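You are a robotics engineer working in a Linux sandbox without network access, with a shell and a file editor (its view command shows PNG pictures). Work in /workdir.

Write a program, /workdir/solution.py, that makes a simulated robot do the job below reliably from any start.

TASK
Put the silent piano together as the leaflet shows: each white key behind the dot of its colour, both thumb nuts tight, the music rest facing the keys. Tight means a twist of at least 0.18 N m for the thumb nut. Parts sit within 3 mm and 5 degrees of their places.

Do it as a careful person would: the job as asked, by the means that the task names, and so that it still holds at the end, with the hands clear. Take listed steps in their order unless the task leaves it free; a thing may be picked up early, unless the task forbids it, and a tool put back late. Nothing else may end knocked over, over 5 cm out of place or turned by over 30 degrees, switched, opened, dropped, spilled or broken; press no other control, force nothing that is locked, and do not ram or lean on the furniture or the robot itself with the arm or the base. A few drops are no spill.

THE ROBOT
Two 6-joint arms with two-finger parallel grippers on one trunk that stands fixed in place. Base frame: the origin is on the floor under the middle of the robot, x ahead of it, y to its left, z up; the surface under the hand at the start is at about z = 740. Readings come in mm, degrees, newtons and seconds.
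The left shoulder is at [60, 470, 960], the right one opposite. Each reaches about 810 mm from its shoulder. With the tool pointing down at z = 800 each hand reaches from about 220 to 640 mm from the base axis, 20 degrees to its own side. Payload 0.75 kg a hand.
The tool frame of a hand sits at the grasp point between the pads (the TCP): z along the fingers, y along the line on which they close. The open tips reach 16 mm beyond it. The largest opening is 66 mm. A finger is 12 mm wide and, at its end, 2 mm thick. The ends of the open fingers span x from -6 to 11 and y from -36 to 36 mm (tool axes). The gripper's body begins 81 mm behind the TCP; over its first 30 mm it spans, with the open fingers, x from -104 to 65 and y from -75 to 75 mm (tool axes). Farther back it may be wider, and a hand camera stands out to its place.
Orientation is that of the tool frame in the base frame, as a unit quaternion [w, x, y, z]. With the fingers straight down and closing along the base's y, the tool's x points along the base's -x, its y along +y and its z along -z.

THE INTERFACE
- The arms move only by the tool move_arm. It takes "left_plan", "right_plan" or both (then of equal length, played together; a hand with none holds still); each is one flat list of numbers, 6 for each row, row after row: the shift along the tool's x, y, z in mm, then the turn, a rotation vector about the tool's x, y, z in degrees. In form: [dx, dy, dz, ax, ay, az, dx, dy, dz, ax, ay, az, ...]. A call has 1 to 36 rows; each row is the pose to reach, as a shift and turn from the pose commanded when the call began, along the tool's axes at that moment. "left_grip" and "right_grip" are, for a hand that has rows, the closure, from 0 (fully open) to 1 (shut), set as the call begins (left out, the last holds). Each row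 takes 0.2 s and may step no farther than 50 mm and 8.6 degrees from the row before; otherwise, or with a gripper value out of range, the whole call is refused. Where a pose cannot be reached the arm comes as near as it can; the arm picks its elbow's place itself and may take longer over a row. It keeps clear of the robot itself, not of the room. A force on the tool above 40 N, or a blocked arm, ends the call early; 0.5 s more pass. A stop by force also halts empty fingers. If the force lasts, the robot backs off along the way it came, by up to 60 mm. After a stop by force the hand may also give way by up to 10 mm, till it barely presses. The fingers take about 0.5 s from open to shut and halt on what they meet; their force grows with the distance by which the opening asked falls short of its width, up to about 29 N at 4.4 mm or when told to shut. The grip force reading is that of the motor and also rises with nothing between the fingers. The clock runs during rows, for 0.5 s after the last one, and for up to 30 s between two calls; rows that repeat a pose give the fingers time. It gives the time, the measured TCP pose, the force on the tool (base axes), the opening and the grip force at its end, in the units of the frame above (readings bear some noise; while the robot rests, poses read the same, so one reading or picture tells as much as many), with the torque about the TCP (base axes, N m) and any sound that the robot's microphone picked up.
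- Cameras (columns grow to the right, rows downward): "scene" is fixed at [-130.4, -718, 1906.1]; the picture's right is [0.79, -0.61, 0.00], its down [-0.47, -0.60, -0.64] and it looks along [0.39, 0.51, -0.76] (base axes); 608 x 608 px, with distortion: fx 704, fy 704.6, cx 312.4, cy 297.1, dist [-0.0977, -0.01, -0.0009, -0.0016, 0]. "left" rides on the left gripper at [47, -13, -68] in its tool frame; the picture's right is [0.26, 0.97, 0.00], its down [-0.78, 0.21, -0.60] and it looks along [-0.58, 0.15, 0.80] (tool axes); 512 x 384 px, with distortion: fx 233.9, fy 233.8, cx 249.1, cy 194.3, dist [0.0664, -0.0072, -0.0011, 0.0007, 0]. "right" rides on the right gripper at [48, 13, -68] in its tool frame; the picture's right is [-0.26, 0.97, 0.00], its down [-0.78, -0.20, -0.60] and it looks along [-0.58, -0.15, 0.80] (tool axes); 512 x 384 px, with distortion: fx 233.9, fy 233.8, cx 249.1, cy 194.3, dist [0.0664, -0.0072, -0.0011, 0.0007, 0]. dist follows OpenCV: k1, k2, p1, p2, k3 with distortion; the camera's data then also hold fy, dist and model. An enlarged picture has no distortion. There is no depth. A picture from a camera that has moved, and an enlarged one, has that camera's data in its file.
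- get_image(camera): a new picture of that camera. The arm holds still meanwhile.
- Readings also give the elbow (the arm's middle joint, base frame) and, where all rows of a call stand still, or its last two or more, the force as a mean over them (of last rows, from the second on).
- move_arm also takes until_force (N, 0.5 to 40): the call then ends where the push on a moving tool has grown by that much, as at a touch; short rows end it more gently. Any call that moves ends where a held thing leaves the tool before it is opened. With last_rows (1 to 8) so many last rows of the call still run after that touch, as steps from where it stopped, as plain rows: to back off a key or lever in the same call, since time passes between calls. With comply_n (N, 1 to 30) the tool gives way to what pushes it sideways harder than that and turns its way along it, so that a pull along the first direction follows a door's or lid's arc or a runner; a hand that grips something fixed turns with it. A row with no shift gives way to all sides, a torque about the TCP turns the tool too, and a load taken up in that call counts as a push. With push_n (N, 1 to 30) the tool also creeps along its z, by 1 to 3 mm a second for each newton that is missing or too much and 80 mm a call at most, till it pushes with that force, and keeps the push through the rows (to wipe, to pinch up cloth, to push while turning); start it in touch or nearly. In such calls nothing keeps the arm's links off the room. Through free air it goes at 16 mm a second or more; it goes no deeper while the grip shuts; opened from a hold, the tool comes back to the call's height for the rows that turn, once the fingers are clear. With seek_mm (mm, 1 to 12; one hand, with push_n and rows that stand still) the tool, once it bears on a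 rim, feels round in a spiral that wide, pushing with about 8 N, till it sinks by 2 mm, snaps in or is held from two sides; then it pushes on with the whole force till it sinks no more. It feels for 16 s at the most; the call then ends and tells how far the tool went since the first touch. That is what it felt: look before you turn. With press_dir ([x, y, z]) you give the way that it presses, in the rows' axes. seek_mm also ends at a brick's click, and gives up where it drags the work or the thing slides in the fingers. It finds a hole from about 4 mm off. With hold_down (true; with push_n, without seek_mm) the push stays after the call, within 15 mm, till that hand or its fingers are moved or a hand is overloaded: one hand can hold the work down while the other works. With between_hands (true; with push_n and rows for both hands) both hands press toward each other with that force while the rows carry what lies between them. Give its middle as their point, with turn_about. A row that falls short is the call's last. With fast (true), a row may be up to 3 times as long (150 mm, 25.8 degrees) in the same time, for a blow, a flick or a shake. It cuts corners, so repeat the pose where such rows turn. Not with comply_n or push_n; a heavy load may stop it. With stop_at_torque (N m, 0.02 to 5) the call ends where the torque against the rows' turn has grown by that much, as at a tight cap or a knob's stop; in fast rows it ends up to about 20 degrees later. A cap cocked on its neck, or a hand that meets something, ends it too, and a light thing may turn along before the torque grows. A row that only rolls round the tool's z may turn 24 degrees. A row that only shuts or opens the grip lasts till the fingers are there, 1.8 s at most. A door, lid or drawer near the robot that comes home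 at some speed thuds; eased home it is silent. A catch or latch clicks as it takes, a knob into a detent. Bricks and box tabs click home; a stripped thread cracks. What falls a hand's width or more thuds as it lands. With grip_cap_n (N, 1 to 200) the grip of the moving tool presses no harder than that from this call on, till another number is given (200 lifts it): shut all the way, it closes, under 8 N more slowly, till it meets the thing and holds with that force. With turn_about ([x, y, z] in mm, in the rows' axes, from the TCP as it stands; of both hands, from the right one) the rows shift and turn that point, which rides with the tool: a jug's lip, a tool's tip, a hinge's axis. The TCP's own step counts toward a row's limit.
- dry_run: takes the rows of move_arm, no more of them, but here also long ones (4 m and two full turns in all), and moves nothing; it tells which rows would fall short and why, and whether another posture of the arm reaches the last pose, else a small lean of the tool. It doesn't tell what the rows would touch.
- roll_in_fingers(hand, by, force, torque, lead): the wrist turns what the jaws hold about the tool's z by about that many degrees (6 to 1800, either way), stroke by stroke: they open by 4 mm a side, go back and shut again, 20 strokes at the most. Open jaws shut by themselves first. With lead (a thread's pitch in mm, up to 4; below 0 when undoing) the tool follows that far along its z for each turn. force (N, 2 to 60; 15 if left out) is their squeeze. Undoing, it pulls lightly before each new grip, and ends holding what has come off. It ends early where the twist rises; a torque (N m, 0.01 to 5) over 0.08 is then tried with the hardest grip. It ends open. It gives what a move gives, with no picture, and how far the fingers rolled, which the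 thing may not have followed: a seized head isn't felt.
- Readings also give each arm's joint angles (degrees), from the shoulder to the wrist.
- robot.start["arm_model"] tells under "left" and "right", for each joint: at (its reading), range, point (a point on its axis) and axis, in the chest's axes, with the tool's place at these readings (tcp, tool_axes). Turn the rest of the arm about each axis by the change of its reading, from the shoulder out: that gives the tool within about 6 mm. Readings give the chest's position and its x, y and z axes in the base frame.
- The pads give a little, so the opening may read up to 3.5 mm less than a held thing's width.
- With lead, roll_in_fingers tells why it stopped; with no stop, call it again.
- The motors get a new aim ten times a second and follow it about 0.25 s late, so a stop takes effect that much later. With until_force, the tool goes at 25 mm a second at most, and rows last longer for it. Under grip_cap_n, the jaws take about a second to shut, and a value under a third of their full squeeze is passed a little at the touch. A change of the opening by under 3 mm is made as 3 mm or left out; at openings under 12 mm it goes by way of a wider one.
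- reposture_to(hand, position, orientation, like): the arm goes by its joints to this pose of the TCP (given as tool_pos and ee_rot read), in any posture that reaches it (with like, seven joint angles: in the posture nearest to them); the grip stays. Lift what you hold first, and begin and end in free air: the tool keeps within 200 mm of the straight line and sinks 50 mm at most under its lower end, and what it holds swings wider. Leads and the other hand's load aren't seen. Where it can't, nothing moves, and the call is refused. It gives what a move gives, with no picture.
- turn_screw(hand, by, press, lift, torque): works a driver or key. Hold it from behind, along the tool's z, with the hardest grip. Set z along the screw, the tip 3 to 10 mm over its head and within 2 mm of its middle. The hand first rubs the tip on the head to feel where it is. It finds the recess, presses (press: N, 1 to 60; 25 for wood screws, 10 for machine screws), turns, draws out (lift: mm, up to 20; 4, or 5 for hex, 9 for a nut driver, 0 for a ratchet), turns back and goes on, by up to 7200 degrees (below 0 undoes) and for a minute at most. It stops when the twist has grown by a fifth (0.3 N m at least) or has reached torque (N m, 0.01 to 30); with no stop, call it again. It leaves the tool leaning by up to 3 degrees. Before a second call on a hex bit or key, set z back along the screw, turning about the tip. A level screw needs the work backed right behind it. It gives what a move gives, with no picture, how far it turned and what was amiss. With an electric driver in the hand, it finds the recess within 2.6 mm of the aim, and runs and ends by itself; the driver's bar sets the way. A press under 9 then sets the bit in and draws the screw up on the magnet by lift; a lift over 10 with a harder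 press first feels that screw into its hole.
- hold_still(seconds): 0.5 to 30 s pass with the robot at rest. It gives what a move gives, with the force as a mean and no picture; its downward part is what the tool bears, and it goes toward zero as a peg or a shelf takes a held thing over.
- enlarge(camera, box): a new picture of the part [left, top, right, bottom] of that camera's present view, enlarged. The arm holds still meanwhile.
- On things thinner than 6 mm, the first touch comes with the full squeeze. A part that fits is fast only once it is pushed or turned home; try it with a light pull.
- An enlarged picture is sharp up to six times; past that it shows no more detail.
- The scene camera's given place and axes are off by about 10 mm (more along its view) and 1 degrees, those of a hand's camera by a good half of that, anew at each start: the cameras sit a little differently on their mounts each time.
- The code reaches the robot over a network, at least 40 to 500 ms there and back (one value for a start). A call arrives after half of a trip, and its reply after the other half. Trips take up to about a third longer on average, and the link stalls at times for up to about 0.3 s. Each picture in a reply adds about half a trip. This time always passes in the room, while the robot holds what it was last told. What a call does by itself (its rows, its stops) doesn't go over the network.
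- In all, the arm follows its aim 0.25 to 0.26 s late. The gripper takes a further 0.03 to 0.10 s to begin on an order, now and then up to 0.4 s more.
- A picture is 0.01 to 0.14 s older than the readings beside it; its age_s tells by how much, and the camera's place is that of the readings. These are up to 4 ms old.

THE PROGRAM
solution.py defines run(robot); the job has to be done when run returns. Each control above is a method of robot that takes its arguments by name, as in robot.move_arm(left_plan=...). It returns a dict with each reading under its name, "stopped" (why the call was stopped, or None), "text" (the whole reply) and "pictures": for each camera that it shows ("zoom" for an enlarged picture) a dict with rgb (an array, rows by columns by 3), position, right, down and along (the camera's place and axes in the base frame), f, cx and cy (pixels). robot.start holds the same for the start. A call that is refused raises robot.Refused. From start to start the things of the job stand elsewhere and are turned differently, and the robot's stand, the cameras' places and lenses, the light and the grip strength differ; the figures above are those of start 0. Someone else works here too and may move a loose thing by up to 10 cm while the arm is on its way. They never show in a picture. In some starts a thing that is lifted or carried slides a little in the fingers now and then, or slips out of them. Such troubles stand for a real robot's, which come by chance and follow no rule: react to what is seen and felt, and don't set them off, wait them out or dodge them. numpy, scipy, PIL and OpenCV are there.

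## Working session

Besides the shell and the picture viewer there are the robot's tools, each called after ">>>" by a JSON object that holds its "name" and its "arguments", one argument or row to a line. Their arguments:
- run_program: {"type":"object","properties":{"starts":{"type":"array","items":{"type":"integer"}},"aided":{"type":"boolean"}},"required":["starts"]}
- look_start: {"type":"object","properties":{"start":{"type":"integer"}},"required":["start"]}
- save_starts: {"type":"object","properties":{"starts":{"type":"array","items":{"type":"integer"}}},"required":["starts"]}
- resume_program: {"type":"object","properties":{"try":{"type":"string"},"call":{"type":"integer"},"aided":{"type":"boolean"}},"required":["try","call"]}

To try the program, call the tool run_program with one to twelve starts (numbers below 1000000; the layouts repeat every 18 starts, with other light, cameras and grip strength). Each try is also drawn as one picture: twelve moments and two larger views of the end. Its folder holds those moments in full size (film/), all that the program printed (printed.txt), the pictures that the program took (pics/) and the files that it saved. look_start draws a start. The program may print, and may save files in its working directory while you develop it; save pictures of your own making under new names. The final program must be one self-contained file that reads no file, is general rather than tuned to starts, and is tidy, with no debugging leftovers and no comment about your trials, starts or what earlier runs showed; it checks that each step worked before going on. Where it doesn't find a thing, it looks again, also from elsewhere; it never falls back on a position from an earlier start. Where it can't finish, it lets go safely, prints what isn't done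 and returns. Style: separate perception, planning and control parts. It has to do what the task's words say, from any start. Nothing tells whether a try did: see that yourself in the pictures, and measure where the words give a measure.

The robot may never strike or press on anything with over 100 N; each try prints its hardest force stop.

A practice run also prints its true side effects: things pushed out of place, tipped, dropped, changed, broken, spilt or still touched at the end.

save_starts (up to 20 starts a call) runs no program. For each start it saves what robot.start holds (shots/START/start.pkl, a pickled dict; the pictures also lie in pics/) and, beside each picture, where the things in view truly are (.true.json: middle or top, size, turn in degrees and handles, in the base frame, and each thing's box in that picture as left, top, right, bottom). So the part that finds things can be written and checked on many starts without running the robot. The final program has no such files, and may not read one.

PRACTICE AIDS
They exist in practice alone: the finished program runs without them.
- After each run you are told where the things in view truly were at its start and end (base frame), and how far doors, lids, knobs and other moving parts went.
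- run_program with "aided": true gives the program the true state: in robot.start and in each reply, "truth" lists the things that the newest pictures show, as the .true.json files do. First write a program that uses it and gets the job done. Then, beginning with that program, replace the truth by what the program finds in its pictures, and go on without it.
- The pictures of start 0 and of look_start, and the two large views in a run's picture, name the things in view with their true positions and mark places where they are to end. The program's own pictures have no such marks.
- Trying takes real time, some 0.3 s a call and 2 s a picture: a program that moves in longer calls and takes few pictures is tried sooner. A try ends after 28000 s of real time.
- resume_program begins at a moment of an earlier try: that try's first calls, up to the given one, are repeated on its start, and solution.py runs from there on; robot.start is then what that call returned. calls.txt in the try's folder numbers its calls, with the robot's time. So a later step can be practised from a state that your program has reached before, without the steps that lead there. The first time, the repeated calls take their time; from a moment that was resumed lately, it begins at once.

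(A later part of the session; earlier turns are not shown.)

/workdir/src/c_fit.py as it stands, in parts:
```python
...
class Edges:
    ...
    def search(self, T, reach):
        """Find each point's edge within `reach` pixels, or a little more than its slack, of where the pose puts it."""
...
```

```bash
cd /workdir && cat src/d_scene.py
```

```text
# ======================================================================
# Perception: calibrating the arms, and keeping track of the parts
# ======================================================================

class Calibration:
    """Finds the arms' errors from repeated sightings of parts that lie still on the table."""

    PRIOR = np.array([0.5, 0.5, 0.5, 1.4, 1.6, 2.0, 4.0, 5.0, 4.0, 0.4, 0.4, 0.4, 2.0, 2.0, 2.5, 0.3, 0.5, 0.1])
    MODEL_ERROR = spread_of(0.3, 0.3, 0.5, 0.2, 0.2, 0.1)
    PLANAR = [0, 1, 5]

    def __init__(self, chains):
        self.chains, self.landmarks, self.sightings = chains, [], []
        self.covariance = np.diag(np.tile(self.PRIOR, 2) ** 2)

    def new_landmark(self, T):
        self.landmarks.append(level(T))
        self.covariance = np.pad(self.covariance, (0, 3))
        self.covariance[-3:, -3:] = spread_of(30, 30, 10)
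        return len(self.landmarks) - 1

    def add(self, picture, landmark, fit):
        values, axes = np.linalg.eigh(fit.information)
        values = np.maximum(values, 1e-6)
        noise = axes @ np.diag(1 / values) @ axes.T + self.MODEL_ERROR
        seen = inverse(picture.pose) @ fit.pose
        offset = axes @ (axes.T @ fit.gradient / values)
        self.sightings.append((picture.hand, picture.q, landmark, seen, np.linalg.inv(np.linalg.cholesky(noise)), offset))

    def slopes(self, hand, q, T, landmark=None):
        """How a thing at T seems to move, in its own axes, with each unknown."""
        chain, first = self.chains[hand], 18 * HANDS.index(hand)
        slopes = np.zeros((6, len(self.covariance)))
        slopes[:, first:first + 18] = -adjoint(inverse(T) @ chain.camera(q)) @ chain.sensitivity(q)
        if landmark is not None:
            slopes[self.PLANAR, 36 + 3 * landmark + np.arange(3)] = 1
        return slopes

    def spread(self, hand, q, T, landmark=None):
        slopes = self.slopes(hand, q, T, landmark)
        return slopes @ self.covariance @ slopes.T

    def doubt(self, hand):
        """The standard deviation (mm) of a camera's place on its hand, the worst way."""
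        first = 18 * HANDS.index(hand) + 6
        return np.sqrt(np.linalg.eigvalsh(self.covariance[first:first + 3, first:first + 3])[-1])

    def solve(self):
        stiffness = np.r_[np.tile(self.PRIOR, 2), np.full(3 * len(self.landmarks), 50.0)] ** -2
        for round_ in range(4):
            errors = np.concatenate([self.chains[hand].errors for hand in HANDS])
            normal, pull = np.diag(stiffness), stiffness * np.pad(errors, (0, len(stiffness) - 36))
            for hand, q, landmark, seen, root, offset in self.sightings:
                T = self.landmarks[landmark]
                miss = root @ (to_vector(inverse(self.chains[hand].camera(q) @ seen) @ T) + offset)
                slopes = root @ self.slopes(hand, q, T, landmark)
                weight = 1 / (1 + miss @ miss / 12) if round_ else 1.0
                normal += weight * slopes.T @ slopes
                pull += weight * slopes.T @ miss
            self.covariance = np.linalg.inv(normal)
            step = -self.covariance @ pull
            for hand, change in zip(HANDS, step[:36].reshape(2, 18)):
                self.chains[hand].errors += change
            for index, (x, y, yaw) in enumerate(step[36:].reshape(-1, 3)):
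                self.landmarks[index] = self.landmarks[index] @ shift(x, y) @ turn("z", yaw)


Lie = namedtuple("Lie", "pose shape template")


class Part:
    """A thing of the kit. `pose` is None while it is not known where it is."""

    def __init__(self, name, kind, shape, grasps=(), note=None):
        self.name, self.kind, self.note, self.shape, self.template = name, kind, note, shape, Template(shape)
        self.grasps = [grasp for grasp in grasps if not shape.contains(apply(grasp.hold, hand_points(grasp.opening)[1]), 4).any()]
        self.failures, self.relays, self.misses = Counter(), 0, 0
        self.pose = self.last_pose = self.landmark = None
        self.holder = self.grasp = self.in_hand = self.seat = self.stud = None

    @cached_property
    def lies(self):
        """The ways in which the part may come to rest after a fall."""
        poses = self.shape.lies()[:1 if self.kind == "nut" else None]
        return [Lie(T, shape, Template(shape)) for T, shape in zip(poses, map(self.shape.moved, poses))]

    def nearest_lie(self, up):
        """The way of lying that comes nearest to having this direction of the part up."""
        return max(self.lies, key=lambda lie: lie.pose[2, :3] @ up)

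    def touch(self, grasp):
        """The hold that has the shut fingertips on the part's face, over the place of a grasp."""
        tips = apply(grasp.hold @ PAD, (0, 0, 0))
        depth = cast([(self.shape, np.eye(4))], tips + 1e3 * grasp.outward, -1e3 * grasp.outward[None])[0][0]
        return pose(1e3 * (1 - min(depth, 1)) * grasp.outward) @ grasp.hold

    def loose(self):
        return self.pose is not None and not (self.holder or self.seat or self.stud)

    def flat(self):
        """Whether it stands on the table the right way up."""
        return stands_flat(self.pose)

    def lose(self):
        self.last_pose = self.last_pose if self.pose is None else self.pose
        self.pose = self.holder = None

    def covers(self, points, margin=0.0):
        """Which points lie over the part, seen from above."""
        local = apply(inverse(self.pose), points) - self.shape.middle
        return (np.abs(local[..., :2]) < self.shape.extent[:2] + margin).all(-1)


class TableMap:
    """Where the table top is, and what stands tall behind the bed (the leaflet)."""

    CELL = 5.0
    XS, YS = np.arange(100.0, 1000.0, CELL), np.arange(-850.0, 850.0, CELL)
    CELLS = grid(XS, YS, [TABLE_Z])

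    def __init__(self, pictures, scene):
        bare = np.zeros(len(self.CELLS), bool)
        for picture in pictures:
            picture.pose = scene.chains[picture.hand].camera(picture.q)
            bare |= (picture.odds()[TABLE][picture.cells(picture.pixels_of(self.CELLS))] > 0.5) \
                & (np.linalg.norm(self.CELLS - picture.pose[:3, 3], axis=1) < 750)
        bare = cv2.morphologyEx(self.image(bare), cv2.MORPH_OPEN, np.ones((3, 3), np.uint8))
        parts = self.image(np.any([part.covers(self.CELLS, 18) for part in scene.parts if part.pose is not None], axis=0))
        _, labels = cv2.connectedComponents(bare | parts)
        patch = np.isin(labels, labels[parts > 0])
        top = np.zeros_like(bare)
        cv2.fillConvexPoly(top, cv2.convexHull(cv2.findNonZero(bare * patch)), 1)
        self.inland = self.CELL * (cv2.distanceTransform(top, cv2.DIST_L2, 3) - cv2.distanceTransform(1 - top, cv2.DIST_L2, 3))
        behind = self.CELLS - scene.bed.pose[:3, 3]
        unexplained = self.image((behind[:, 0] > 130) & (np.abs(behind[:, 1]) < 380)) & (1 - (bare | parts))
        tall = cv2.morphologyEx(unexplained, cv2.MORPH_OPEN, np.ones((9, 9), np.uint8))
        self.heights = np.minimum(5 * self.CELL * cv2.distanceTransform(tall, cv2.DIST_L2, 3), 450)

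    def image(self, cells):
        return cells.reshape(len(self.XS), len(self.YS)).astype(np.uint8)

    def from_edge(self, points):
        """How far inside the table's edge points lie."""
        i = np.clip((points[..., 0] - self.XS[0]) / self.CELL + 0.5, 0, len(self.XS) - 1).astype(int)
        j = np.clip((points[..., 1] - self.YS[0]) / self.CELL + 0.5, 0, len(self.YS) - 1).astype(int)
        return self.inland[i, j]


class Scene:
    """What is known of the table and the parts on it."""

    AT_REST = spread_of(2.0, 2.0, 0.7, 0.25, 0.25, 1.0)
    NUDGED = spread_of(7.0, 7.0, 0.7, 0.25, 0.25, 4.0)
    ROUGH = spread_of(3.0, 4.0, 0.1, 0.1, 0.1, 2.0)
    IN_FINGERS = spread_of(3.0, 1.0, 2.5, 1.0, 4.0, 1.0)
    SLIPS = (shift(), turn("y", 6), turn("y", -6), shift(x=5), shift(x=-5), shift(z=4), turn("y", 14), turn("y", -14))
    ON_PINS = spread_of(0.3, 0.3, 3.0, 1.5, 0.5, 0.15)
    ON_STUD = spread_of(0.5, 0.5, 1.0, 0.3, 0.3, 0.1)
    PERCHED = spread_of(3.0, 3.0, 5.0, 8.0, 3.0, 2.0)
    OFFERED = spread_of(3.0, 3.0, 3.0, 1.5, 1.5, 1.5)
    FALLEN = spread_of(4.0, 3.0, 0.7, 1.0, 0.5, 2.0)

    def __init__(self, chains):
        self.chains, self.calibration, self.table = chains, Calibration(chains), None
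        self.bed = Part("key bed", "bed", bed_shape())
        self.parts = [self.bed]
        self.parts += [Part(f"{name} key", "white", white_key_shape(note), white_key_grasps(note), note)
                       for note, name in enumerate(DOT_NAMES)]
        self.parts += [Part("black key", "black", black_key_shape(), black_key_grasps()) for _ in BLACK_PINS]
        self.parts += [Part("key rail", "rail", rail_shape(), rail_grasps())]
        self.parts += [Part("thumb nut", "nut", nut_shape(), nut_grasps()) for _ in range(2)]
        self.parts += [Part("music rest", "rest", rest_shape(), rest_grasps())]
        self.seats, self.hints = seats_on_bed(), []

    def missing(self):
        return [part for part in self.parts if part.pose is None]

    def held(self):
        return next((part for part in self.parts if part.holder), None)

    def open_seats(self, part):
        taken = [other.seat or other.stud for other in self.parts]
        return [seat for seat in self.seats if (seat.kind, seat.note) == (part.kind, part.note) and seat not in taken]

    def bodies(self, without=None):
        return [(part.shape, part.pose) for part in self.parts
                if part is not without and part.pose is not None and part.seat is None]

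    def obstacles(self):
        """What the hands have to keep clear of; a lost part counts as lying where it was."""
        places = ((part, part.last_pose if part.pose is None else part.pose) for part in self.parts)
        return [(part, T) for part, T in places if T is not None and not (part.holder or part.seat)]

    def join(self, part, seat):
        """Count a part as seated: from now on it is a piece of the bed's shape."""
        part.seat, part.stud = seat, None
        self.bed.shape = Shape(bed_shape().solids + [solid.moved(other.seat.pose, other.seat.play) for other in self.parts
                                                     if other.seat for solid in other.shape.solids])
        self.bed.template = Template(self.bed.shape)

    # ----- from afar -----

    def track(self, picture, part, spread):
        """Fit a part near where it is thought to be. Returns the fit if it is good, and
        whether the picture shows that the part is gone."""
        if part.template.support(picture, part.pose)[0].max() < 0.3:
            return None, False
        blur = np.sqrt(spread[0, 0] + spread[1, 1] + 4 * spread[5, 5])
        start = part.template.polish(picture, part.pose, spread) if blur > 4 else None
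        fit = Fit(picture, part.shape, part.pose, spread, self.bodies(part), start)
        shown, agreement = part.template.support(picture, fit.pose)
        if fit.share > 0.55 and agreement > 0.2:
            return fit, False
        return None, shown.mean() > 0.5 and len(fit.edges.ids) > 25 and fit.share < 0.35 and agreement < 0

    def explained(self, model, T):
        """Whether a part at T would lie largely where known parts are."""
        spots = apply(T, model.template.points[model.template.materials != TABLE])
        return sum(part.covers(spots, 3).mean() for part in self.parts if part.loose()) > 0.35

    def forget_twins(self):
        """Two parts that turn out to lie at one place were one part, seen twice: look for both anew."""
        pairs = combinations([part for part in self.parts if part.loose() and part.flat()], 2)
        for twins in [(a, b) for a, b in pairs if a.kind == b.kind and gap(a.pose, b.pose)[0] < 9]:
            for part in twins:
                part.pose = part.last_pose = None

    def next_hint(self):
        """The corners of the likeliest thing that was glimpsed and is still unexplained."""
        kinds = [part.kind for part in self.missing()]
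        self.hints = [(count, model, T) for count, model, T in self.hints if model.kind in kinds and not self.explained(model, T)]
        if not self.hints:
            return None
        _, model, T = max(self.hints, key=lambda hint: hint[0])
        self.hints = [hint for hint in self.hints if gap(hint[2], T)[0] > 25]
        return apply(T, model.shape.middle + model.shape.extent * grid((-1, 0, 1), (-1, 0, 1), (-1, 1)))

    def likelihood(self, points):
        """How likely a missing part is to lie at each point: near where it was, else around the bed."""
        centre = (self.bed.last_pose if self.bed.pose is None else self.bed.pose)[:3, 3]
        odds = np.exp(-(((points - centre) / (330, 650, np.inf)) ** 2).sum(1))
        for part in self.missing():
            if part.last_pose is not None:
                odds += 30 * np.exp(-(((points - apply(part.last_pose, part.shape.middle)) / (120, 120, np.inf)) ** 2).sum(1))
        return odds

    def still_open(self, picture, points):
        """How much doubt a picture leaves about what lies at each point."""
        pixels = picture.pixels_of(points)
        shown = picture.shows(pixels, 12) & (np.linalg.norm(points - picture.pose[:3, 3], axis=1) < 500)
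        busy = cv2.blur(np.float32(picture.odds()[IVORY:].max(0) > 0.3), (17, 17))[picture.cells(pixels)] > 0.15
        known = np.any([part.covers(points, 15) for part in self.parts if part.loose()] or [shown & False], axis=0)
        return np.where(shown, np.where(busy & ~known, 0.65, 0.2), 1.0)

    def discover(self, picture, kind):
        """Look all over a picture for the missing parts of a kind; yields each with its fit.

        What looks right but isn't shown well enough is noted as a hint for the next view.
        """
        missing = [part for part in self.missing() if part.kind == kind]
        known = [part for part in self.parts if part.loose()]

        def free(places):
            near = np.linalg.norm(places - picture.pose[:3, 3], axis=1) < 620
            return near & ~np.any([part.covers(places) for part in known] or [~near], axis=0)

        model = self.parts[2] if kind == "white" else missing[0]
        for guess in model.template.candidates(picture, model.template.on_table(picture, free), len(missing) + 2):
            waiting = [part for part in missing if part.pose is None]
            if not waiting or self.explained(model, guess):
                continue
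            spread = self.ROUGH * (4 if kind == "bed" else 1) + self.calibration.spread(picture.hand, picture.q, guess)
            start = model.template.polish(picture, guess, spread)
            note = dot_colour(picture, start) if kind == "white" else None
            part = next((part for part in waiting if part.note == note), None)
            fit = Fit(picture, (part or model).shape, guess, 4 * spread, self.bodies(part), start)
            shown, agreement = (part or model).template.support(picture, fit.pose)
            if self.explained(model, fit.pose):
                continue
            if part and fit.pinned and fit.share > 0.58 and agreement > 0.3 and shown.min() > 0.3 and shown.mean() > 0.45:
                part.pose = fit.pose
                yield part, fit
            elif fit.count > 30 and fit.share > 0.4 and agreement > 0.5:
                self.hints.append((fit.count, model, fit.pose))

    def study(self, picture):
        """Use a picture of the untouched table to calibrate the arms and to find the parts."""
        calibration = self.calibration
        for kinds in (("bed",), STEPS):
            self.place(picture)
            for part in [part for part in self.parts if part.kind in kinds and part.pose is not None]:
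                spread = calibration.spread(picture.hand, picture.q, part.pose, part.landmark)
                fit, gone = self.track(picture, part, 2 * spread + self.AT_REST / 4)
                if fit:
                    calibration.add(picture, part.landmark, fit)
                elif gone:
                    part.lose()
            for kind in kinds:
                if any(part.kind == kind for part in self.missing()) and (kind == "bed" or self.bed.pose is not None):
                    for part, fit in self.discover(picture, kind):
                        part.landmark = calibration.new_landmark(fit.pose)
                        calibration.add(picture, part.landmark, fit)
            calibration.solve()
        self.place(picture)

    def place(self, picture):
        """Bring the parts and a picture's camera up to date with the calibration."""
        for part in self.parts:
            if part.pose is not None:
                part.pose = self.calibration.landmarks[part.landmark]
        self.forget_twins()
        picture.place(self.chains[picture.hand], int(4 + 3 * self.calibration.doubt(picture.hand)))

    def review(self, picture):
        """Use a picture, once the arms are calibrated, to see what has moved and what was missing."""
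        for part in [part for part in self.parts if part.loose() and part.flat()]:
            fit, gone = self.track(picture, part, self.AT_REST)
            if gone:
                part.lose()
            elif fit and fit.pinned:
                part.pose = level(fit.pose)
        self.forget_twins()
        for kind in ("bed",) + STEPS:
            for part in [part for part in self.missing() if part.kind == kind]:
                if part.pose is None and (kind == "bed" or part.last_pose is None):
                    list(self.discover(picture, kind))
                elif part.pose is None and self.bed.pose is not None:
                    self.find_again(picture, part)

    def find_again(self, picture, part):
        """Look for a lost part, which may lie any way up: on the table, on other things or on its pins."""
        news, relief, guesses = picture.news(self.bodies()), Relief(self, without=[part]), []

        def near(places):
            return np.linalg.norm(places - picture.pose[:3, 3], axis=1) < 620

        for lie in part.lies:
            last = part.last_pose @ inverse(lie.pose)
            for batches, spread in ((lie.template.on_table(news, near), self.FALLEN), (relief.draped(lie.shape, last), self.PERCHED)):
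                guesses += [(lie, T, spread) for T in lie.template.candidates(news, batches, 2)]
        fits = [self.fit_lying(picture, news, part, *guess) for guess in guesses]
        fits = [fit for fit in fits if self.plausible(picture, news, part, fit)]
        if fits:
            fits += self.fits_any_way_up(picture, news, part, max(fits, key=Fit.credit).pose)
        fits += self.fits_on_pins(picture, part, part.last_pose)
        fit = max((fit for fit in fits if self.plausible(picture, news, part, fit)), key=Fit.credit, default=None)
        if fit is not None and fit.share > 0.65 and part.template.support(picture, fit.pose)[0].min() > 0.5:
            part.pose = fit.pose
        elif fit is not None:
            self.hints.append((fit.count, part, fit.pose))

    def fits_on_pins(self, picture, part, T):
        """Fits of a part on the pins of the seats near T. Few edges show there, so a clean fit counts for more."""
        guesses = [(seat, seat.nearest(self.bed.pose, T)) for seat in self.open_seats(part)]
        fits = [self.close_fit(picture, part, raised(guess, share * seat.depth), self.ON_PINS)
                for seat, guess in guesses if gap(guess, T)[0] < 60 for share in (0, 0.4, 0.8)]
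        for fit in fits:
            fit.prior = 2.6 if fit.share > 0.8 else 1.0
        return fits

    def fit_lying(self, picture, news, part, lie, T, spread):
        """Fit a part that lies in a certain way, with that way's axes within `spread` of T."""
        start, to_part = lie.template.polish(news, T, spread), adjoint(inverse(lie.pose))
        fit = self.close_fit(picture, part, T @ lie.pose, to_part @ spread @ to_part.T, start @ lie.pose)
        fit.prior = (1.0 if lie is part.lies[0] else 0.87) * (0.92 if spread is self.PERCHED else 1.0)
        return fit

    def fits_any_way_up(self, picture, news, part, T):
        """Fits of a part in all its ways of lying, at about the place that the pose T gives it."""
        axes = T @ inverse(part.nearest_lie(T[2, :3]).pose)
        places = [(axes, self.PERCHED)] + [(level(axes), self.NUDGED)] * int(axes[2, 3] < TABLE_Z + 12)
        return [self.fit_lying(picture, news, part, lie, *place) for lie in part.lies for place in places]

    def plausible(self, picture, news, part, fit):
        """Whether a fit shows a lost part rather than something known."""
        lie = part.nearest_lie(fit.pose[2, :3])
        T = fit.pose @ inverse(lie.pose)
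        inside = apply(T, lie.template.points[lie.template.materials != TABLE] - 5 * UP)
        overlap = max(shape.contains(apply(inverse(at), inside), 0).mean() for shape, at in self.bodies())
        ends = part.shape.middle + part.shape.extent * np.array([(0, -1, 0), (0, 1, 0)])
        double = any(np.abs(picture.pixels_of(apply(other.pose, ends)) - picture.pixels_of(apply(fit.pose, ends))).max() < 9
                     for other in self.parts if other.loose() and other.kind == part.kind)
        dotted = part.kind == "white" and lie is part.lies[0]
        least_agreement = -0.2 if fit.count > 60 and fit.share > 0.85 else 0.3
        return fit.pinned and fit.count > 18 and fit.share > 0.45 and overlap < 0.3 and not double \
            and lie.template.support(news, T)[1] > least_agreement \
            and not (dotted and dot_colour(picture, fit.pose) not in (None, part.note))

    def pinned_seat(self, part):
        """The seat whose pins a loose part has in its holes, if there is one."""
        for seat in self.open_seats(part):
            offsets = seat.offsets(self.bed.pose, part.pose)
            if np.abs(offsets[:, :2]).max() < 2 and offsets[:, 2].max() < seat.depth - 4 and lean_of(part.pose) < 15:
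                return seat
        return None

    # ----- from close by -----

    def close_fit(self, picture, part, guess, spread, start=None):
        return Fit(picture, part.shape, guess, spread, self.bodies(part), start, (8.0, 4.0, 2.0, 1.5))

    def refit(self, picture, part, guess, spread, start=None):
        """A close fit if it is a good one, else None."""
        fit = self.close_fit(picture, part, guess, spread, start)
        return fit if fit.count >= 25 and fit.share > 0.5 else None

    def confirm(self, picture, part):
        """Sharpen the pose of a part that lies still; it is lost if the picture shows that it isn't there."""
        fit = self.refit(picture, part, level(part.pose), self.AT_REST) if part.flat() else None
        if fit is None or fit.share < 0.85:
            unmoved = self.close_fit(picture, part, part.pose, self.AT_REST)
            others = [unmoved, *self.fits_any_way_up(picture, picture, part, part.pose), *self.fits_on_pins(picture, part, part.pose)]
            fit = max((other for other in others if other.share > 0.55 and other.merit() > (1.1 * fit.merit() if fit else 18)),
                      key=Fit.credit, default=fit)
            if fit is None and (len(unmoved.edges.ids) > 45 or unmoved.share < 0.4):
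                part.lose()
                raise Trouble(f"the {part.name} isn't where it was")
        part.pose = part.pose if fit is None else fit.pose

    def sight_offered(self, picture, part):
        """Sharpen the pose of a part in one hand as the other hand's camera sees it."""
        lie = part.nearest_lie(apply(inverse(part.pose), picture.pose[:3, 3]))
        fit = max(self.close_fit(picture, part, part.pose, self.OFFERED),
                  self.fit_lying(picture, picture, part, lie, part.pose @ inverse(lie.pose), self.OFFERED), key=Fit.merit)
        if fit.count >= 25 and fit.share > 0.5:
            part.pose = fit.pose

    def follow_bed(self, picture):
        """Follow the bed, which the work shifts a little, as far as a picture shows it."""
        bed, guess = self.bed, level(self.bed.pose)
        fit = self.close_fit(picture, bed, guess, self.AT_REST)
        if fit.share < 0.5 and len(fit.edges.ids) > 70:
            nudged = self.close_fit(picture, bed, guess, self.NUDGED, bed.template.polish(picture, guess, self.NUDGED))
            if nudged.share > 0.45 and nudged.merit() > 1.5 * fit.merit():
                fit = nudged
            elif fit.share < 0.3:
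                bed.lose()
                raise Trouble("the key bed isn't where it was")
        if fit.count >= 25 and fit.share > 0.4:
            bed.pose = fit.pose

    def measure_hold(self, picture, part):
        """See how a part lies in the fingers; it counts as lying as before unless the picture shows otherwise."""
        tool = self.chains[part.holder].tool(picture.q)
        guess, to_part = tool @ part.in_hand, adjoint(inverse(part.in_hand) @ PAD)
        spread = to_part @ self.IN_FINGERS @ to_part.T
        fit = self.refit(picture, part, guess, spread / 12)
        for slip in self.SLIPS:
            if fit is None or fit.share < 0.88:
                other = self.refit(picture, part, guess, spread, tool @ PAD @ slip @ inverse(PAD) @ part.in_hand)
                if other and other.merit() > (1.1 * fit.merit() + 4 if fit else 30):
                    fit = other
        part.pose = guess if fit is None else fit.pose
        part.in_hand = inverse(tool) @ part.pose

    def above_seat(self, picture, part, seat):
        """How far a part that was let go stands above its seat at its highest hole; None if it isn't seen on its pins."""
        self.follow_bed(picture)
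        guess = seat.nearest(self.bed.pose, part.pose)
        fits = [self.close_fit(picture, part, guess, self.ON_PINS, raised(guess, share * seat.depth)) for share in (0, 0.3, 0.6)]
        fits = [fit for fit in fits if fit.count >= 14 and fit.share > (0.5 if fit.count >= 25 else 0.85)]
        if not fits:
            return None
        part.pose = max(fits, key=Fit.merit).pose
        return seat.offsets(self.bed.pose, part.pose)[:, 2].max()

    def height_on_stud(self, picture, nut, height):
        """How high a nut, thought to be about `height` above its seat, rides on its stud; None if it doesn't show there."""
        nut.pose = raised(self.bed.pose @ nut.stud.pose, height)
        self.follow_bed(picture)
        nut.pose = raised(self.bed.pose @ nut.stud.pose, height)
        fit = self.refit(picture, nut, nut.pose, self.ON_STUD)
        if fit is None:
            return None
        nut.pose = fit.pose
        return nut.stud.offsets(self.bed.pose, nut.pose)[0, 2]
```

```bash
cd /workdir && cat dev/trace.py dev/e9.py tmp/b1.py tmp/ed.py; ls; ls runs tries 2>/dev/null | tail -30
```

```text
# ---------------------------------------------------------------- development only
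import pickle, time, traceback, os
np.set_printoptions(precision=2, suppress=True, linewidth=200)
LOG = {'calls': [], 'pics': 0}; LAST = {}
NOTES = open('notes.txt', 'w')
def note(*a): print('[%d %.0f]' % (len(LOG['calls']), LOG.get('clock', 0)), *a, file=NOTES, flush=True)
CAP = [2000]
class Spy:
    def __init__(s, r): s.r = r; s.start = r.start; s.Refused = r.Refused
    def __getattr__(s, n):
        def f(**kw):
            if LOG.get('clock', 0) > CAP[0]: raise TimeoutError('cap')
            rep = getattr(s.r, n)(**kw)
            LOG['calls'].append((n, kw, {k: v for k, v in rep.items() if k != 'pictures'})); LOG['clock'] = rep.get('clock', LOG.get('clock', 0))
            if n == 'enlarge': LAST.update(rep['pictures']['zoom'], hand=kw['camera'], call=len(LOG['calls']), truth=rep.get('truth')); LOG['pics'] += 1
            elif n != 'get_image':
                lines = [t for t in rep['text'].split('\n') if not t.startswith(('left_', 'right_', 'chest', 'clock')) and 'joints allow' not in t and t.strip()]
                if rep.get('stopped') or 'reach' in rep['text'] or n not in ('move_arm', 'reposture_to') or 'sound' in rep['text'] or 'heard' in rep['text']: note(n, rep.get('stopped'), lines)
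            return rep
        return f
_picture = Arm.picture
def picture(self, *a, **k):
    p = _picture(self, *a, **k); p.number = LOG['pics'] - 1
    LAST.update(q=p.q, opening=p.opening, gain=COLOURS[TABLE] / np.median(self.table_colours or [COLOURS[TABLE]], axis=0), parts=snapshot(JOB[0]))
    pickle.dump(LAST, open('p_%d.pkl' % p.number, 'wb')); return p
Arm.picture = picture
JOB = []
def snapshot(job):
    sc = job.scene
    return [(p.name, p.pose, p.holder, p.in_hand, None if p.seat is None else sc.seats.index(p.seat), None if p.grasp is None else p.grasps.index(p.grasp), p.last_pose) for p in sc.parts]
def state(job):
    return dict(chains={h: (a.chain.shoulder, a.chain.mount, a.chain.errors.copy()) for h, a in job.arms.items()},
                parts=snapshot(job), learned={h: a.learned.copy() for h, a in job.arms.items()},
                colours={h: list(a.table_colours) for h, a in job.arms.items()}, table=None if job.scene.table is None else (job.scene.table.inland, job.scene.table.heights))
def traced(cls, name, before=None, after=None):
    f = getattr(cls, name)
    def g(self, *a, **k):
        b = before(self, *a, **k) if before else None
        try: r = f(self, *a, **k)
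        except Trouble as e:
            if not getattr(e, 'noted', 0): e.noted = 1; note('TROUBLE in', name, e)
            raise
        if after: after(self, b, r, *a, **k)
        return r
    setattr(cls, name, g)
def gdesc(part, g):
    tip = (g.hold @ PAD)[:3, 3]; return '%.0f,%.0f,%.0f/%d yaw%.0f' % (*tip, g.tilt, yaw_of(g.hold)) + (' rescue%s' % g.outward.round() if g.rescue else '')
traced(Job, 'fetch', lambda s, pk: note('FETCH', pk.part.name, pk.hand, gdesc(pk.part, pk.grasp), 'cost %.1f' % pk.cost, 'at', pk.part.pose[:2, 3], '' if pk.spot is None else 'relay to %s' % pk.spot[:2, 3]))
traced(Job, 'insert', lambda s, p, d: note('INSERT', p.name, d.seat.pose[:3, 3], 'lift %.1f' % d.lift, 'q', s.arms[p.holder].chain.joints(d.pose @ inverse(p.in_hand)).round()))
traced(Job, 'set_down', lambda s, p, T: note('SET DOWN', p.name, T[:2, 3]))
traced(Job, 'step')
traced(Job, 'drag', lambda s, p: note('DRAG', p.name, p.pose[:3, 3], p.pose[2, :3]))
traced(Rig, 'look_from', None, lambda s, b, r, arm, q: note('look', arm.hand, 'pic', r.number, 'doubt %.2f' % s.scene.calibration.doubt(arm.hand), 'missing', [p.name[:5] for p in s.scene.missing()] if len(s.scene.missing()) < 6 else len(s.scene.missing())))
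traced(Arm, 'ease', None, lambda s, b, r, T, *a: note('  ease', to_vector(pose(-T[:3, 3]) @ s.tool() @ pose(rotation=T[:3, :3].T)), 'dq', s.q - s.chain.joints(T), s.direction.astype(int)))
traced(Arm, 'grip', None, lambda s, b, r, o, **k: note('  grip', o, '->', s.opening))
FITS = []
traced(Scene, 'close_fit', None, lambda s, b, r, *a: FITS.append('%d/%.2f' % (r.count, r.share)))
def fits(): t = ' '.join(FITS); FITS.clear(); return t
traced(Scene, 'confirm', lambda s, pic, p: p.pose, lambda s, b, r, pic, p: note('  confirm', p.name, 'pic', pic.number, to_vector(inverse(b) @ p.pose), fits()))
traced(Scene, 'measure_hold', lambda s, pic, p: p.in_hand, lambda s, b, r, pic, p: note('  hold pic', pic.number, to_vector(inverse(b) @ p.in_hand), fits()))
traced(Scene, 'above_seat', None, lambda s, b, r, pic, p, seat: note('  above_seat pic', pic.number, r, seat.offsets(s.bed.pose, p.pose).ravel(), fits()))
def _off(s, b, r, arm, p):
    seat = min(s.scene.open_seats(p), key=lambda seat: np.abs(seat.offsets(s.scene.bed.pose, p.pose)[:, :2]).max()); note('  offsets', seat.offsets(s.scene.bed.pose, p.pose).ravel())
traced(Job, 'sight_on_bed', None, _off)
def run(robot):
    t0, c0 = time.time(), time.process_time(); spy = Spy(robot); job = Job(spy); job.robot = spy; JOB.append(job)
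    try: main(job)
    except Exception: print(traceback.format_exc()[-700:]); note(traceback.format_exc())
    finally:
        LOG['state'] = state(job); LOG['start'] = dict(robot.start); pickle.dump(LOG, open('log.pkl', 'wb'))
        print('real %.0f cpu %.0f pics %d' % (time.time() - t0, time.process_time() - c0, LOG['pics']), 'mem', __import__('resource').getrusage(0).ru_maxrss // 1024)
def restore(job, S):
    sc = job.scene
    for h, a in job.arms.items():
        a.chain.shoulder, a.chain.mount, a.chain.errors = S['chains'][h][0], S['chains'][h][1], S['chains'][h][2].copy(); a.table_colours = list(S['colours'][h]); a.learned = S['learned'][h].copy()
    for p, (n, T, holder, in_hand, seat, grasp, *_) in zip(sc.parts, S['parts']):
        p.pose, p.last_pose, p.holder, p.in_hand, p.grasp = T, T, holder, in_hand, None if grasp is None else p.grasps[grasp]
        if seat is not None: sc.join(p, sc.seats[seat])
    t = sc.table = TableMap.__new__(TableMap); t.inland, t.heights = S['table']
def surveyed(job):
    key = '/workdir/cache/%s.pkl' % '_'.join('%.1f' % v for v in job.robot.start['pictures']['scene']['position'])
    if os.path.exists(key):
        restore(job, pickle.load(open(key, 'rb')))
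        for a in job.arms.values(): a.grip(66.0); job.lenses[a.hand] = a.picture()
    else:
        job.survey(); LOG['surveyed'] = (key, state(job))
def zoom(arm,P,size):
    C=arm.chain.camera(arm.q); X=apply(inverse(C),P); u=X[:2]/X[2]*234+[249,194]; w=np.clip(size/X[2]*234/2,45,250)
    u=np.clip(u,[w,w*.75],[512-w,384-w*.75]); return arm.picture([u[0]-w,u[1]-w*.75,u[0]+w,u[1]+w*.75])
traced(Scene, 'find_again', None, lambda s, b, r, pic, p: note('  find_again', p.name, 'pic', pic.number, None if p.pose is None else (p.pose[:3, 3].round(), p.pose[2, :3]), fits()))
traced(Scene, 'sight_offered', lambda s, pic, p: p.pose, lambda s, b, r, pic, p: note('  offered pic', pic.number, to_vector(inverse(b) @ p.pose), fits()))
traced(Job, 'hand_over', lambda s, p: note('HAND OVER', p.name), lambda s, b, r, p: note('  handed', p.holder, gdesc(p, p.grasp), p.pose[:3, 3], [a.q.round() for a in s.arms.values()]))
traced(Screwing, 'feel', None, lambda s, b, r: note('  feel', r, '' if s.idle_torques is None else r - s.idle_torques))
traced(Job, 'lower', None, lambda s, b, r, arm, p, d: note('  lowered', d.seat.offsets(s.scene.bed.pose, p.pose).ravel()))
traced(Arm, 'sweep', lambda s, tools, **k: note('  RUB') if len(tools) == 12 and not k else None)
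traced(Scene, 'follow_bed', lambda s, pic: s.bed.pose, lambda s, b, r, pic: note('  bed pic', pic.number, to_vector(inverse(b) @ s.bed.pose), fits()))
traced(Scene, 'height_on_stud', None, lambda s, b, r, pic, nut, h: note('  on_stud pic', pic.number, r, 'thought %.1f' % h, nut.stud.offsets(s.bed.pose, nut.pose).ravel(), fits()))
traced(Screwing, 'start', lambda s: note('SCREW start stroke', s.stroke, 'end', s.end, 'tilt', s.nut.grasp.tilt))
traced(Screwing, 'check_on_stud', None, lambda s, b, r: note('  on stud', s.seat.offsets(s.scene.bed.pose, s.nut.pose).ravel()))
traced(Screwing, 'twist', lambda s, *a, **k: (s.grip_point(), s.angle()), lambda s, b, r, c, by, move, *a, **k: note('  twist', by, 'stop', r, 'turned %.0f' % (s.angle() - b[1]), 'from', b[0] - s.nut_point(), 'dragged', s.grip_point() - b[0], 'pull', move, 'h %.1f' % s.height))
traced(Screwing, 'regrip'); traced(Screwing, 'tighten')
traced(Job, 'recover', lambda s: note('RECOVER'))
traced(Scene, 'join', lambda s, p, seat: note('SEATED', p.name))
def main(job):
    job.survey(); LOG['surveyed'] = state(job); note('SURVEYED', [(p.name[:3], None if p.pose is None else p.pose[:2, 3].round().tolist()) for p in job.scene.parts]); print('survey %.0f' % LOG['clock'], end='; ')
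    for kind in STEPS:
        try: job.fit_all(kind); print('%s %.0f' % (kind, LOG['clock']), end='; ')
        except (Trouble, job.robot.Refused) as e:
            out = '%s FAILED (%d left) %s %.0f' % (kind, len(job.unseated(kind)), e, LOG['clock']); note(out); print(out, end='; ')
            if kind in ('rail',) or job.scene.held(): break
    job.withdraw()
exec(open('/workdir/dev/lib.py').read())
def cached(f):
    S=pickle.load(open(f,'rb')); ch={}
    for h,(s,m,e) in S['chains'].items(): ch[h]=Chain(s,m); ch[h].errors=e.copy()
    sc=Scene(ch)
    for p,r in zip(sc.parts,S['parts']): p.pose=p.last_pose=r[1]
    t=sc.table=TableMap.__new__(TableMap); t.inland,t.heights=S['table']
    for p in sc.parts:
        if p.kind in('white','black','rail'): p.seat=sc.open_seats(p)[0]
    sc.join(p0:=sc.parts[1],p0.seat); return sc
def draw(sc,poses,name):
    R=Relief(sc,without=[sc.bed]); im=cv2.cvtColor(np.uint8(np.where(R.near>1,90+np.minimum(R.near,160),0)),cv2.COLOR_GRAY2BGR); im[...,0]=np.maximum(im[...,0],np.uint8(cv2.resize(sc.table.inland,R.SIZE[::-1])>0)*90)
    for k,T in enumerate(poses):
        c=apply(T,[(-122,-140,0),(122,-140,0),(122,140,0),(-122,140,0)])[:,:2]-R.ORIGIN; cv2.polylines(im,[c[:,::-1].astype(np.int32)],True,[(0,255,0),(0,255,255),(0,0,255),(255,0,255)][k%4],3)
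    im=cv2.resize(im[::-1,::-1][180:,400:1500],(385,252),interpolation=cv2.INTER_AREA); cv2.putText(im,name,(4,14),0,0.5,(255,255,255),1); return im
if __name__=='__main__':
  ims=[]
  for k,f in list(enumerate(sorted(glob.glob('cache/*.pkl'))))[int(sys.argv[1]):int(sys.argv[2])]:
    sc=cached(f); home=sc.bed.pose; out=[]; t0=time.process_time(); poses=[home]; im0=copy(sc); P0=[p.pose for p in sc.parts]
    try:
      for kind in ('nut','rest'):
        for _ in range(14):
            parts=[p for p in sc.parts if p.kind==kind and p.seat is None]
            if not parts: break
            if any(p.pose is None for p in parts): out.append('missing'); break
            sp=SlidePlanner(sc); plan=sp.toward_hands(parts) if kind=='nut' else sp.homeward(home)
            if isinstance(plan,Slide):
                q=sc.chains[plan.hand].joints(np.stack([sc.bed.pose,plan.goal])@sp.rail.seat.pose@plan.grasp.hold)
                out.append('SLIDE%s %s x%.0f/%d e%d-%d c%.1f'%((plan.goal-sc.bed.pose)[:2,3].round().astype(int),plan.hand[0],(plan.grasp.hold@PAD)[0,3],plan.grasp.tilt,*q[:,2],plan.cost)); sc.bed.pose=plan.goal; poses.append(plan.goal); continue
            pk=plan or Planner(sc).next_pick(parts); P=pk.part
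            if pk.spot is not None: out.append('%s %s->%s'%('clear' if plan else 'relay',P.pose[:2,3].round().astype(int),pk.spot[:2,3].round().astype(int))); P.pose=pk.spot; P.relays+=1; continue
            g=pk.grasp; P.holder,P.grasp,P.in_hand=pk.hand,g,inverse(g.hold); d=Planner(sc).delivery(P,True); P.holder=None
            out.append('%s %s t%d e%d'%(kind,pk.hand[0],g.tilt,sc.chains[pk.hand].joints(d.pose@g.hold)[2])); sc.join(P,d.seat)
    except Trouble as e: out.append('TROUBLE %s'%e)
    print(k,home[:2,3].round().astype(int),round(yaw_of(home)),'%.0fs'%(time.process_time()-t0),' | '.join(out),flush=True)
    s2=cached(f); cv2.imwrite('tmp/b_%d.png'%k,draw(s2,poses,str(k)))
def sub(f,a,b,n=1):
    s=open(f).read(); assert s.count(a)>=1,(f,a); open(f,'w').write(s.replace(a,b) if n==0 else s.replace(a,b,n))
def span(f,a,b,new):
    s=open(f).read(); i=s.index(a); j=len(s) if b is None else s.index(b,i+1); open(f,'w').write(s[:i]+new+s[j:])
__pycache__
build.sh
cache
dev
pics
runs
shots
solution.py
src
start0
tmp
014_start11
014_start2
014_start3
014_start4
014_start5
014_start6
014_start7
014_start8
014_start9
015_start0
015_start1
015_start11
015_start2
015_start3
015_start4
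015_start5
015_start7
015_start9
016_start0
016_start10
016_start12
016_start13
016_start14
016_start15
016_start16
016_start17
016_start3
016_start6
016_start8
016_start9
```

```bash
cd /workdir && cp -r src tmp/src_v7 && python3 - <<'E'
import re,glob,numpy as np
z=[];first=[]
for f in glob.glob('runs/016_*/notes.txt'):
    n=0
    for l in open(f):
        m=re.search(r'ease \[([^\]]*)\]',l)
        if m:
            v=np.array(m.group(1).split(),float); z.append(v[:3]); n+=1
            if n<=2: first.append(v[:3])
z=np.array(z); print(len(z)); print(np.percentile(z[:,2],[1,10,50,90,95,97,99]).round(1), np.percentile(np.linalg.norm(z,axis=1),[50,90,95,97,99]).round(1)); print(np.array(first).round(1).T)
print(np.histogram(z[:,2],[-20,-4,-3,-2,2,3,4,5,6,8,30])[0])
E
cat src/c_fit.py | sed -n 1,200p
```

```text
1454
[-10.   -3.4  -0.1   2.    3.1   5.6  14.5] [ 1.7  5.3  8.2 11.3 18.8]
[[-0.4 -0.6  0.5 -1.  -0.5 -0.8 -2.   1.3 -0.4  0.9 -1.   0.7  0.4  0.2
  -0.2 -0.3  0.5 -0.2 -0.9 -0.3  1.2 -0.1  0.1  0.3]
 [ 0.2  0.1  0.6  0.4  0.2  0.2 -0.5  1.1 -0.5  0.4 -0.9  0.1 -0.  -0.
   0.1 -1.2  1.  -0.9  1.1  0.6  0.2 -0.8  0.8 -0.9]
 [-0.8 -2.1  1.  -1.5  0.5 -1.  -2.   0.6 -0.6  0.8 -1.4  1.1  0.6 -0.6
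  -0.2 -2.6  1.4 -3.8 -0.4 -1.2  0.  -1.3  0.3 -0.5]]
[ 109   64   94 1042   69   18   11    7   10   30]


# ======================================================================
# Perception: pictures, and finding a shape in one
# ======================================================================

def tone(rgb):
    """Colour as two log ratios and a log brightness, each scaled by how much it tells."""
    logs = np.log(np.maximum(rgb, 0) + np.float32(10))
    r, g, b = logs[..., 0], logs[..., 1], logs[..., 2]
    return np.stack([(r - b) * 0.8, (2 * g - r - b) * 0.7, (r + g + b) * 0.2], axis=-1)


def table_colour(rgb):
    """The colour of the lit table top in a raw picture, or None if little of it shows."""
    pixels = cv2.blur(np.asarray(rgb, np.float32), (5, 5))[::4, ::4].reshape(-1, 3)
    tones = tone(pixels)
    pixels = pixels[(tones[:, 0] < -0.1) & (np.abs(tones[:, 1]) < 0.15) & (tones[:, 2] > 2.5)]
    if len(pixels) < 600:
        return None
    return np.median(pixels[pixels.sum(1) >= np.percentile(pixels.sum(1), 40)], axis=0)


class Picture:
    """An undistorted picture from a hand's camera; `pose` takes camera axes to the base frame."""

    LOOKS = {TABLE: [COLOURS[TABLE] * k for k in (0.55, 0.8, 1.1)],
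             IVORY: [COLOURS[IVORY] * k for k in (0.8, 1.05)],
             WOOD: [COLOURS[WOOD] * k for k in (0.6, 0.8, 1.05)],
             EBONY: [COLOURS[EBONY] * k for k in (0.45, 0.8, 1.3, 2.0)],
             WALNUT: [COLOURS[WALNUT] * k for k in (0.6, 0.85, 1.1)] + [(122, 108, 98)],
             FELT: [COLOURS[FELT] * k for k in (0.75, 1.05)],
             BRASS: [(95, 78, 32), (135, 112, 48), (185, 155, 70), (225, 205, 125), (235, 225, 170)]}

    def __init__(self, data, hand, q, opening, gain):
        self.hand, self.q, self.opening = hand, q, opening
        self.rgb = np.asarray(data["rgb"], np.float32) * np.float32(gain)
        self.smooth = cv2.GaussianBlur(self.rgb, (0, 0), 0.8)
        self.f = float(data["f"])
        self.centre = np.array([data["cx"], data["cy"]], float)
        self.height, self.width = self.rgb.shape[:2]
        self.pose = self.blind = self._odds = None

    def place(self, chain, margin):
        """Take the camera's pose from the arm's kinematics and blank out the fingers."""
        self.pose = chain.camera(self.q)
        mask = np.zeros((self.height, self.width), np.uint8)
        for corners in finger_corners(self.opening) + carriage_corners(self.opening):
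            pixels = self.project(apply(inverse(chain.camera_in_tool()), corners))
            cv2.fillConvexPoly(mask, cv2.convexHull(np.clip(pixels, -9000, 9000).astype(np.int32)), 1)
        self.blind = cv2.dilate(mask, np.ones((2 * margin + 1,) * 2, np.uint8)) > 0
        self._odds = None

    def odds(self):
        """For each material a map of how much a pixel looks like it: +1 to -1, and 0 where hidden."""
        if self._odds is None:
            tones = tone(self.smooth)
            a, b, c = np.moveaxis(tones, 2, 0).copy()
            squares = [np.min([(a - x) ** 2 + (b - y) ** 2 + (c - z) ** 2 for x, y, z in tone(np.float32(looks))], axis=0)
                       for looks in self.LOOKS.values()]
            self._odds = np.clip(1.9 - 10 * np.sqrt(squares), -1, 1) * ~self.blind
            self._odds[:, [0, -1]] = self._odds[:, :, [0, -1]] = 0
        return self._odds

    def table_only(self):
        """A light copy that only tells where the table shows."""
        light = copy(self)
        light.rgb, light.smooth, light._odds = None, None, np.float16(self.odds()[:TABLE + 1])
        return light

    def news(self, bodies):
        """A copy in which what known bodies explain counts for little, and in which they count as table."""
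        pixels = grid(np.arange(0.5, self.height, 2), np.arange(0.5, self.width, 2))[:, ::-1]
        expected = np.uint8(cast(bodies, self.pose[:3, 3], self.rays(pixels))[1]).reshape(self.height // 2, -1)
        expected = expected.repeat(2, 0).repeat(2, 1)
        news = copy(self)
        news._odds = odds = self.odds().copy()
        odds[TABLE] = np.take_along_axis(odds, np.minimum(expected, BRASS)[None], 0)[0] * (expected <= BRASS)
        for material in range(IVORY, BRASS + 1):
            known = cv2.dilate(np.uint8(expected == material), np.ones((3, 3), np.uint8)) > 0
            odds[material, known] = np.minimum(odds[material, known], 0.25)
        return news

    def project(self, points):
        """Pixels of points given in the camera's axes."""
        return points[..., :2] / np.maximum(points[..., 2:], 1e-3) * self.f + self.centre

    def pixels_of(self, points):
        return self.project(apply(inverse(self.pose), points))

    def rays(self, pixels):
        """Directions in the base frame, scaled to unit depth."""
        flat = (pixels - self.centre) / self.f
        return np.concatenate([flat, np.ones_like(flat[..., :1])], axis=-1) @ self.pose[:3, :3].T

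    def cells(self, pixels):
        """Row and column of the nearest pixel in the picture."""
        return (np.clip(pixels[..., 1] + 0.5, 0, self.height - 1).astype(np.intp),
                np.clip(pixels[..., 0] + 0.5, 0, self.width - 1).astype(np.intp))

    def shows(self, pixels, border=2):
        v, u = self.cells(pixels)
        return (u >= border) & (v >= border) & (u < self.width - border) & (v < self.height - border) & ~self.blind[v, u]

    def sample(self, pixels):
        pixels = pixels.astype(np.float32)
        return cv2.remap(self.smooth, pixels[..., 0], pixels[..., 1], cv2.INTER_LINEAR, borderMode=cv2.BORDER_REPLICATE)


def cast(bodies, origin, directions):
    """First hit of rays on (shape, pose) bodies: depth, material, upward part of the normal, body."""
    count = len(directions)
    depth, material = np.full(count, np.inf), np.full(count, TABLE)
    upward, owner = np.ones(count), np.full(count, -1)
    for index, (shape, T) in enumerate(bodies):
        o, d = apply(inverse(T), origin), directions @ T[:3, :3]
        near, far = slabs(o - shape.middle, d.T, shape.extent)
        rays = np.nonzero((near.max(0) < far.min(0)) & (far.min(0) > 0) & (near.max(0) < depth))[0]
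        d = d[rays].T
        for solid in shape.solids if len(rays) else ():
            so, sd = apply(solid.from_part, o), solid.from_part[:3, :3] @ d
            near, far = slabs(so, sd, solid.half)
            if solid.round:
                a, b = np.maximum((sd[:2] ** 2).sum(0), 1e-18), so[:2] @ sd[:2]
                root = np.sqrt(np.maximum(b * b - a * (so[:2] @ so[:2] - solid.half[0] ** 2), 0))
                near[:2], far[:2] = (-b - root) / a, (-b + root) / a
            enter = near.max(0)
            hit = np.nonzero((enter < far.min(0)) & (enter > 0) & (enter < depth[rays]))[0]
            if len(hit):
                face, which = near[:, hit].argmax(0), rays[hit]
                depth[which], material[which], owner[which] = enter[hit], solid.material, index
                upward[which] = (T[2, :3] @ solid.frame[:3, :3])[face] * -np.sign(sd[face, hit])
    return depth, material, upward, owner


def slabs(origin, directions, half):
    """Where rays enter and leave the three slabs of a box."""
    inverted = 1 / np.where(np.abs(directions) < 1e-9, 1e-9, directions)
    a, b = (-half - origin)[:, None] * inverted, (half - origin)[:, None] * inverted
    return np.minimum(a, b), np.maximum(a, b)


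class Template:
    """Spots on top of a shape and on the table around it, each with the material it should show."""

    COUNT = 240

    def __init__(self, shape):
        step = np.clip(shape.extent[:2].min() / 50, 1.0, 2.5)
        xs, ys = (np.arange(shape.low[i] - 12, shape.high[i] + 12, step) for i in (0, 1))
        plan, sky = grid(xs, ys), 1e4
        depth, material, _, _ = cast([(shape, np.eye(4))], sky * UP, np.c_[plan / sky, -np.ones(len(plan))])
        height = np.where(material == TABLE, 0.6 * min(shape.high[2], 15.0), sky - depth)
        labels, rng = material.reshape(len(xs), len(ys)), np.random.default_rng(0)
        tops = np.float32(height * (material != UNKNOWN)).reshape(labels.shape)
        in_the_open = cv2.dilate(tops, np.ones((2 * round(7 / step) + 1,) * 2, np.uint8)).ravel() < height + 8
        pools = {}
        for kind in range(BRASS + 1):
            inside = cv2.distanceTransform((labels == kind).astype(np.uint8), cv2.DIST_L2, 3).ravel() * step
            pool = np.nonzero((inside > 6) & (inside < 10) if kind == TABLE else (inside > 3) & in_the_open)[0]
            if len(pool) * step ** 2 > 40:
                pools[kind] = pool
        self.materials = np.resize(list(pools), self.COUNT).astype(np.int32)
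        wall = (height > 80) & (material == WOOD)
        if wall.any():
            pools[WOOD] = np.r_[pools[WOOD], np.repeat(np.nonzero(wall)[0], 8)]
        chosen = np.array([rng.choice(pools[kind]) for kind in self.materials])
        levels = height[chosen] * np.where(wall[chosen], rng.uniform(0.1, 0.95, self.COUNT), 1.0)
        self.points = np.c_[plan[chosen], levels].astype(np.float32)
        self.around_origin = [kind for kind, pool in pools.items() if np.linalg.norm(plan[pool], axis=1).min() < 22]
        self.step = np.clip(shape.extent[:2].min() / 4, 3.0, 8.0)
        self.turns = np.stack([turn("z", yaw) for yaw in range(0, 360, 3 if shape.extent.max() > 30 else 360)])

    def score(self, picture, poses, count=COUNT):
        """How well the first `count` spots agree with the picture, for each pose."""
        lens = np.c_[[picture.f, 0, 0], [0, picture.f, 0], np.r_[picture.centre + 0.5, 1]] @ inverse(picture.pose)[:3]
        spots = np.c_[self.points[:count], np.ones(count, np.float32)].T
        u, v, depth = np.tensordot(lens, poses, (1, -2)).astype(np.float32) @ spots
        scale = 1 / np.maximum(depth, 1)
        rows = np.clip(v * scale, 0, picture.height - 1).astype(np.int32) + picture.height * self.materials[:count]
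        return picture.odds().take(rows * picture.width + np.clip(u * scale, 0, picture.width - 1).astype(np.int32)).mean(-1)

    def support(self, picture, T):
        """For each of the shape's own materials, the share of its spots in view and how well they agree."""
        pixels = picture.pixels_of(apply(T, self.points))
        shown, odds = picture.shows(pixels), picture.odds()[(self.materials, *picture.cells(pixels))]
        groups = [self.materials == kind for kind in set(self.materials) - {TABLE}]
        return (np.array([shown[group].mean() for group in groups]),
                min((odds[shown & group].mean() for group in groups if (shown & group).sum() > 9), default=0.0))

    def polish(self, picture, T, spread, rounds=7):
        """Climb to the best pose within `spread` by sampling ever closer around the best samples."""
        rng, mean, scatter = np.random.default_rng(0), np.zeros(6), 1.5 * spread
        stiffness = np.linalg.inv(spread + 1e-6 * np.eye(6))
        for _ in range(rounds):
            moves = rng.multivariate_normal(mean, scatter, 300, check_valid="ignore")
            scores = self.score(picture, T @ from_vector(moves)) - 0.002 * ((moves @ stiffness) * moves).sum(1)
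            best = moves[np.argsort(-scores)[:30]]
            mean, scatter = best.mean(0), np.cov(best.T) + 0.1 * scatter
        return T @ from_vector(mean)
```

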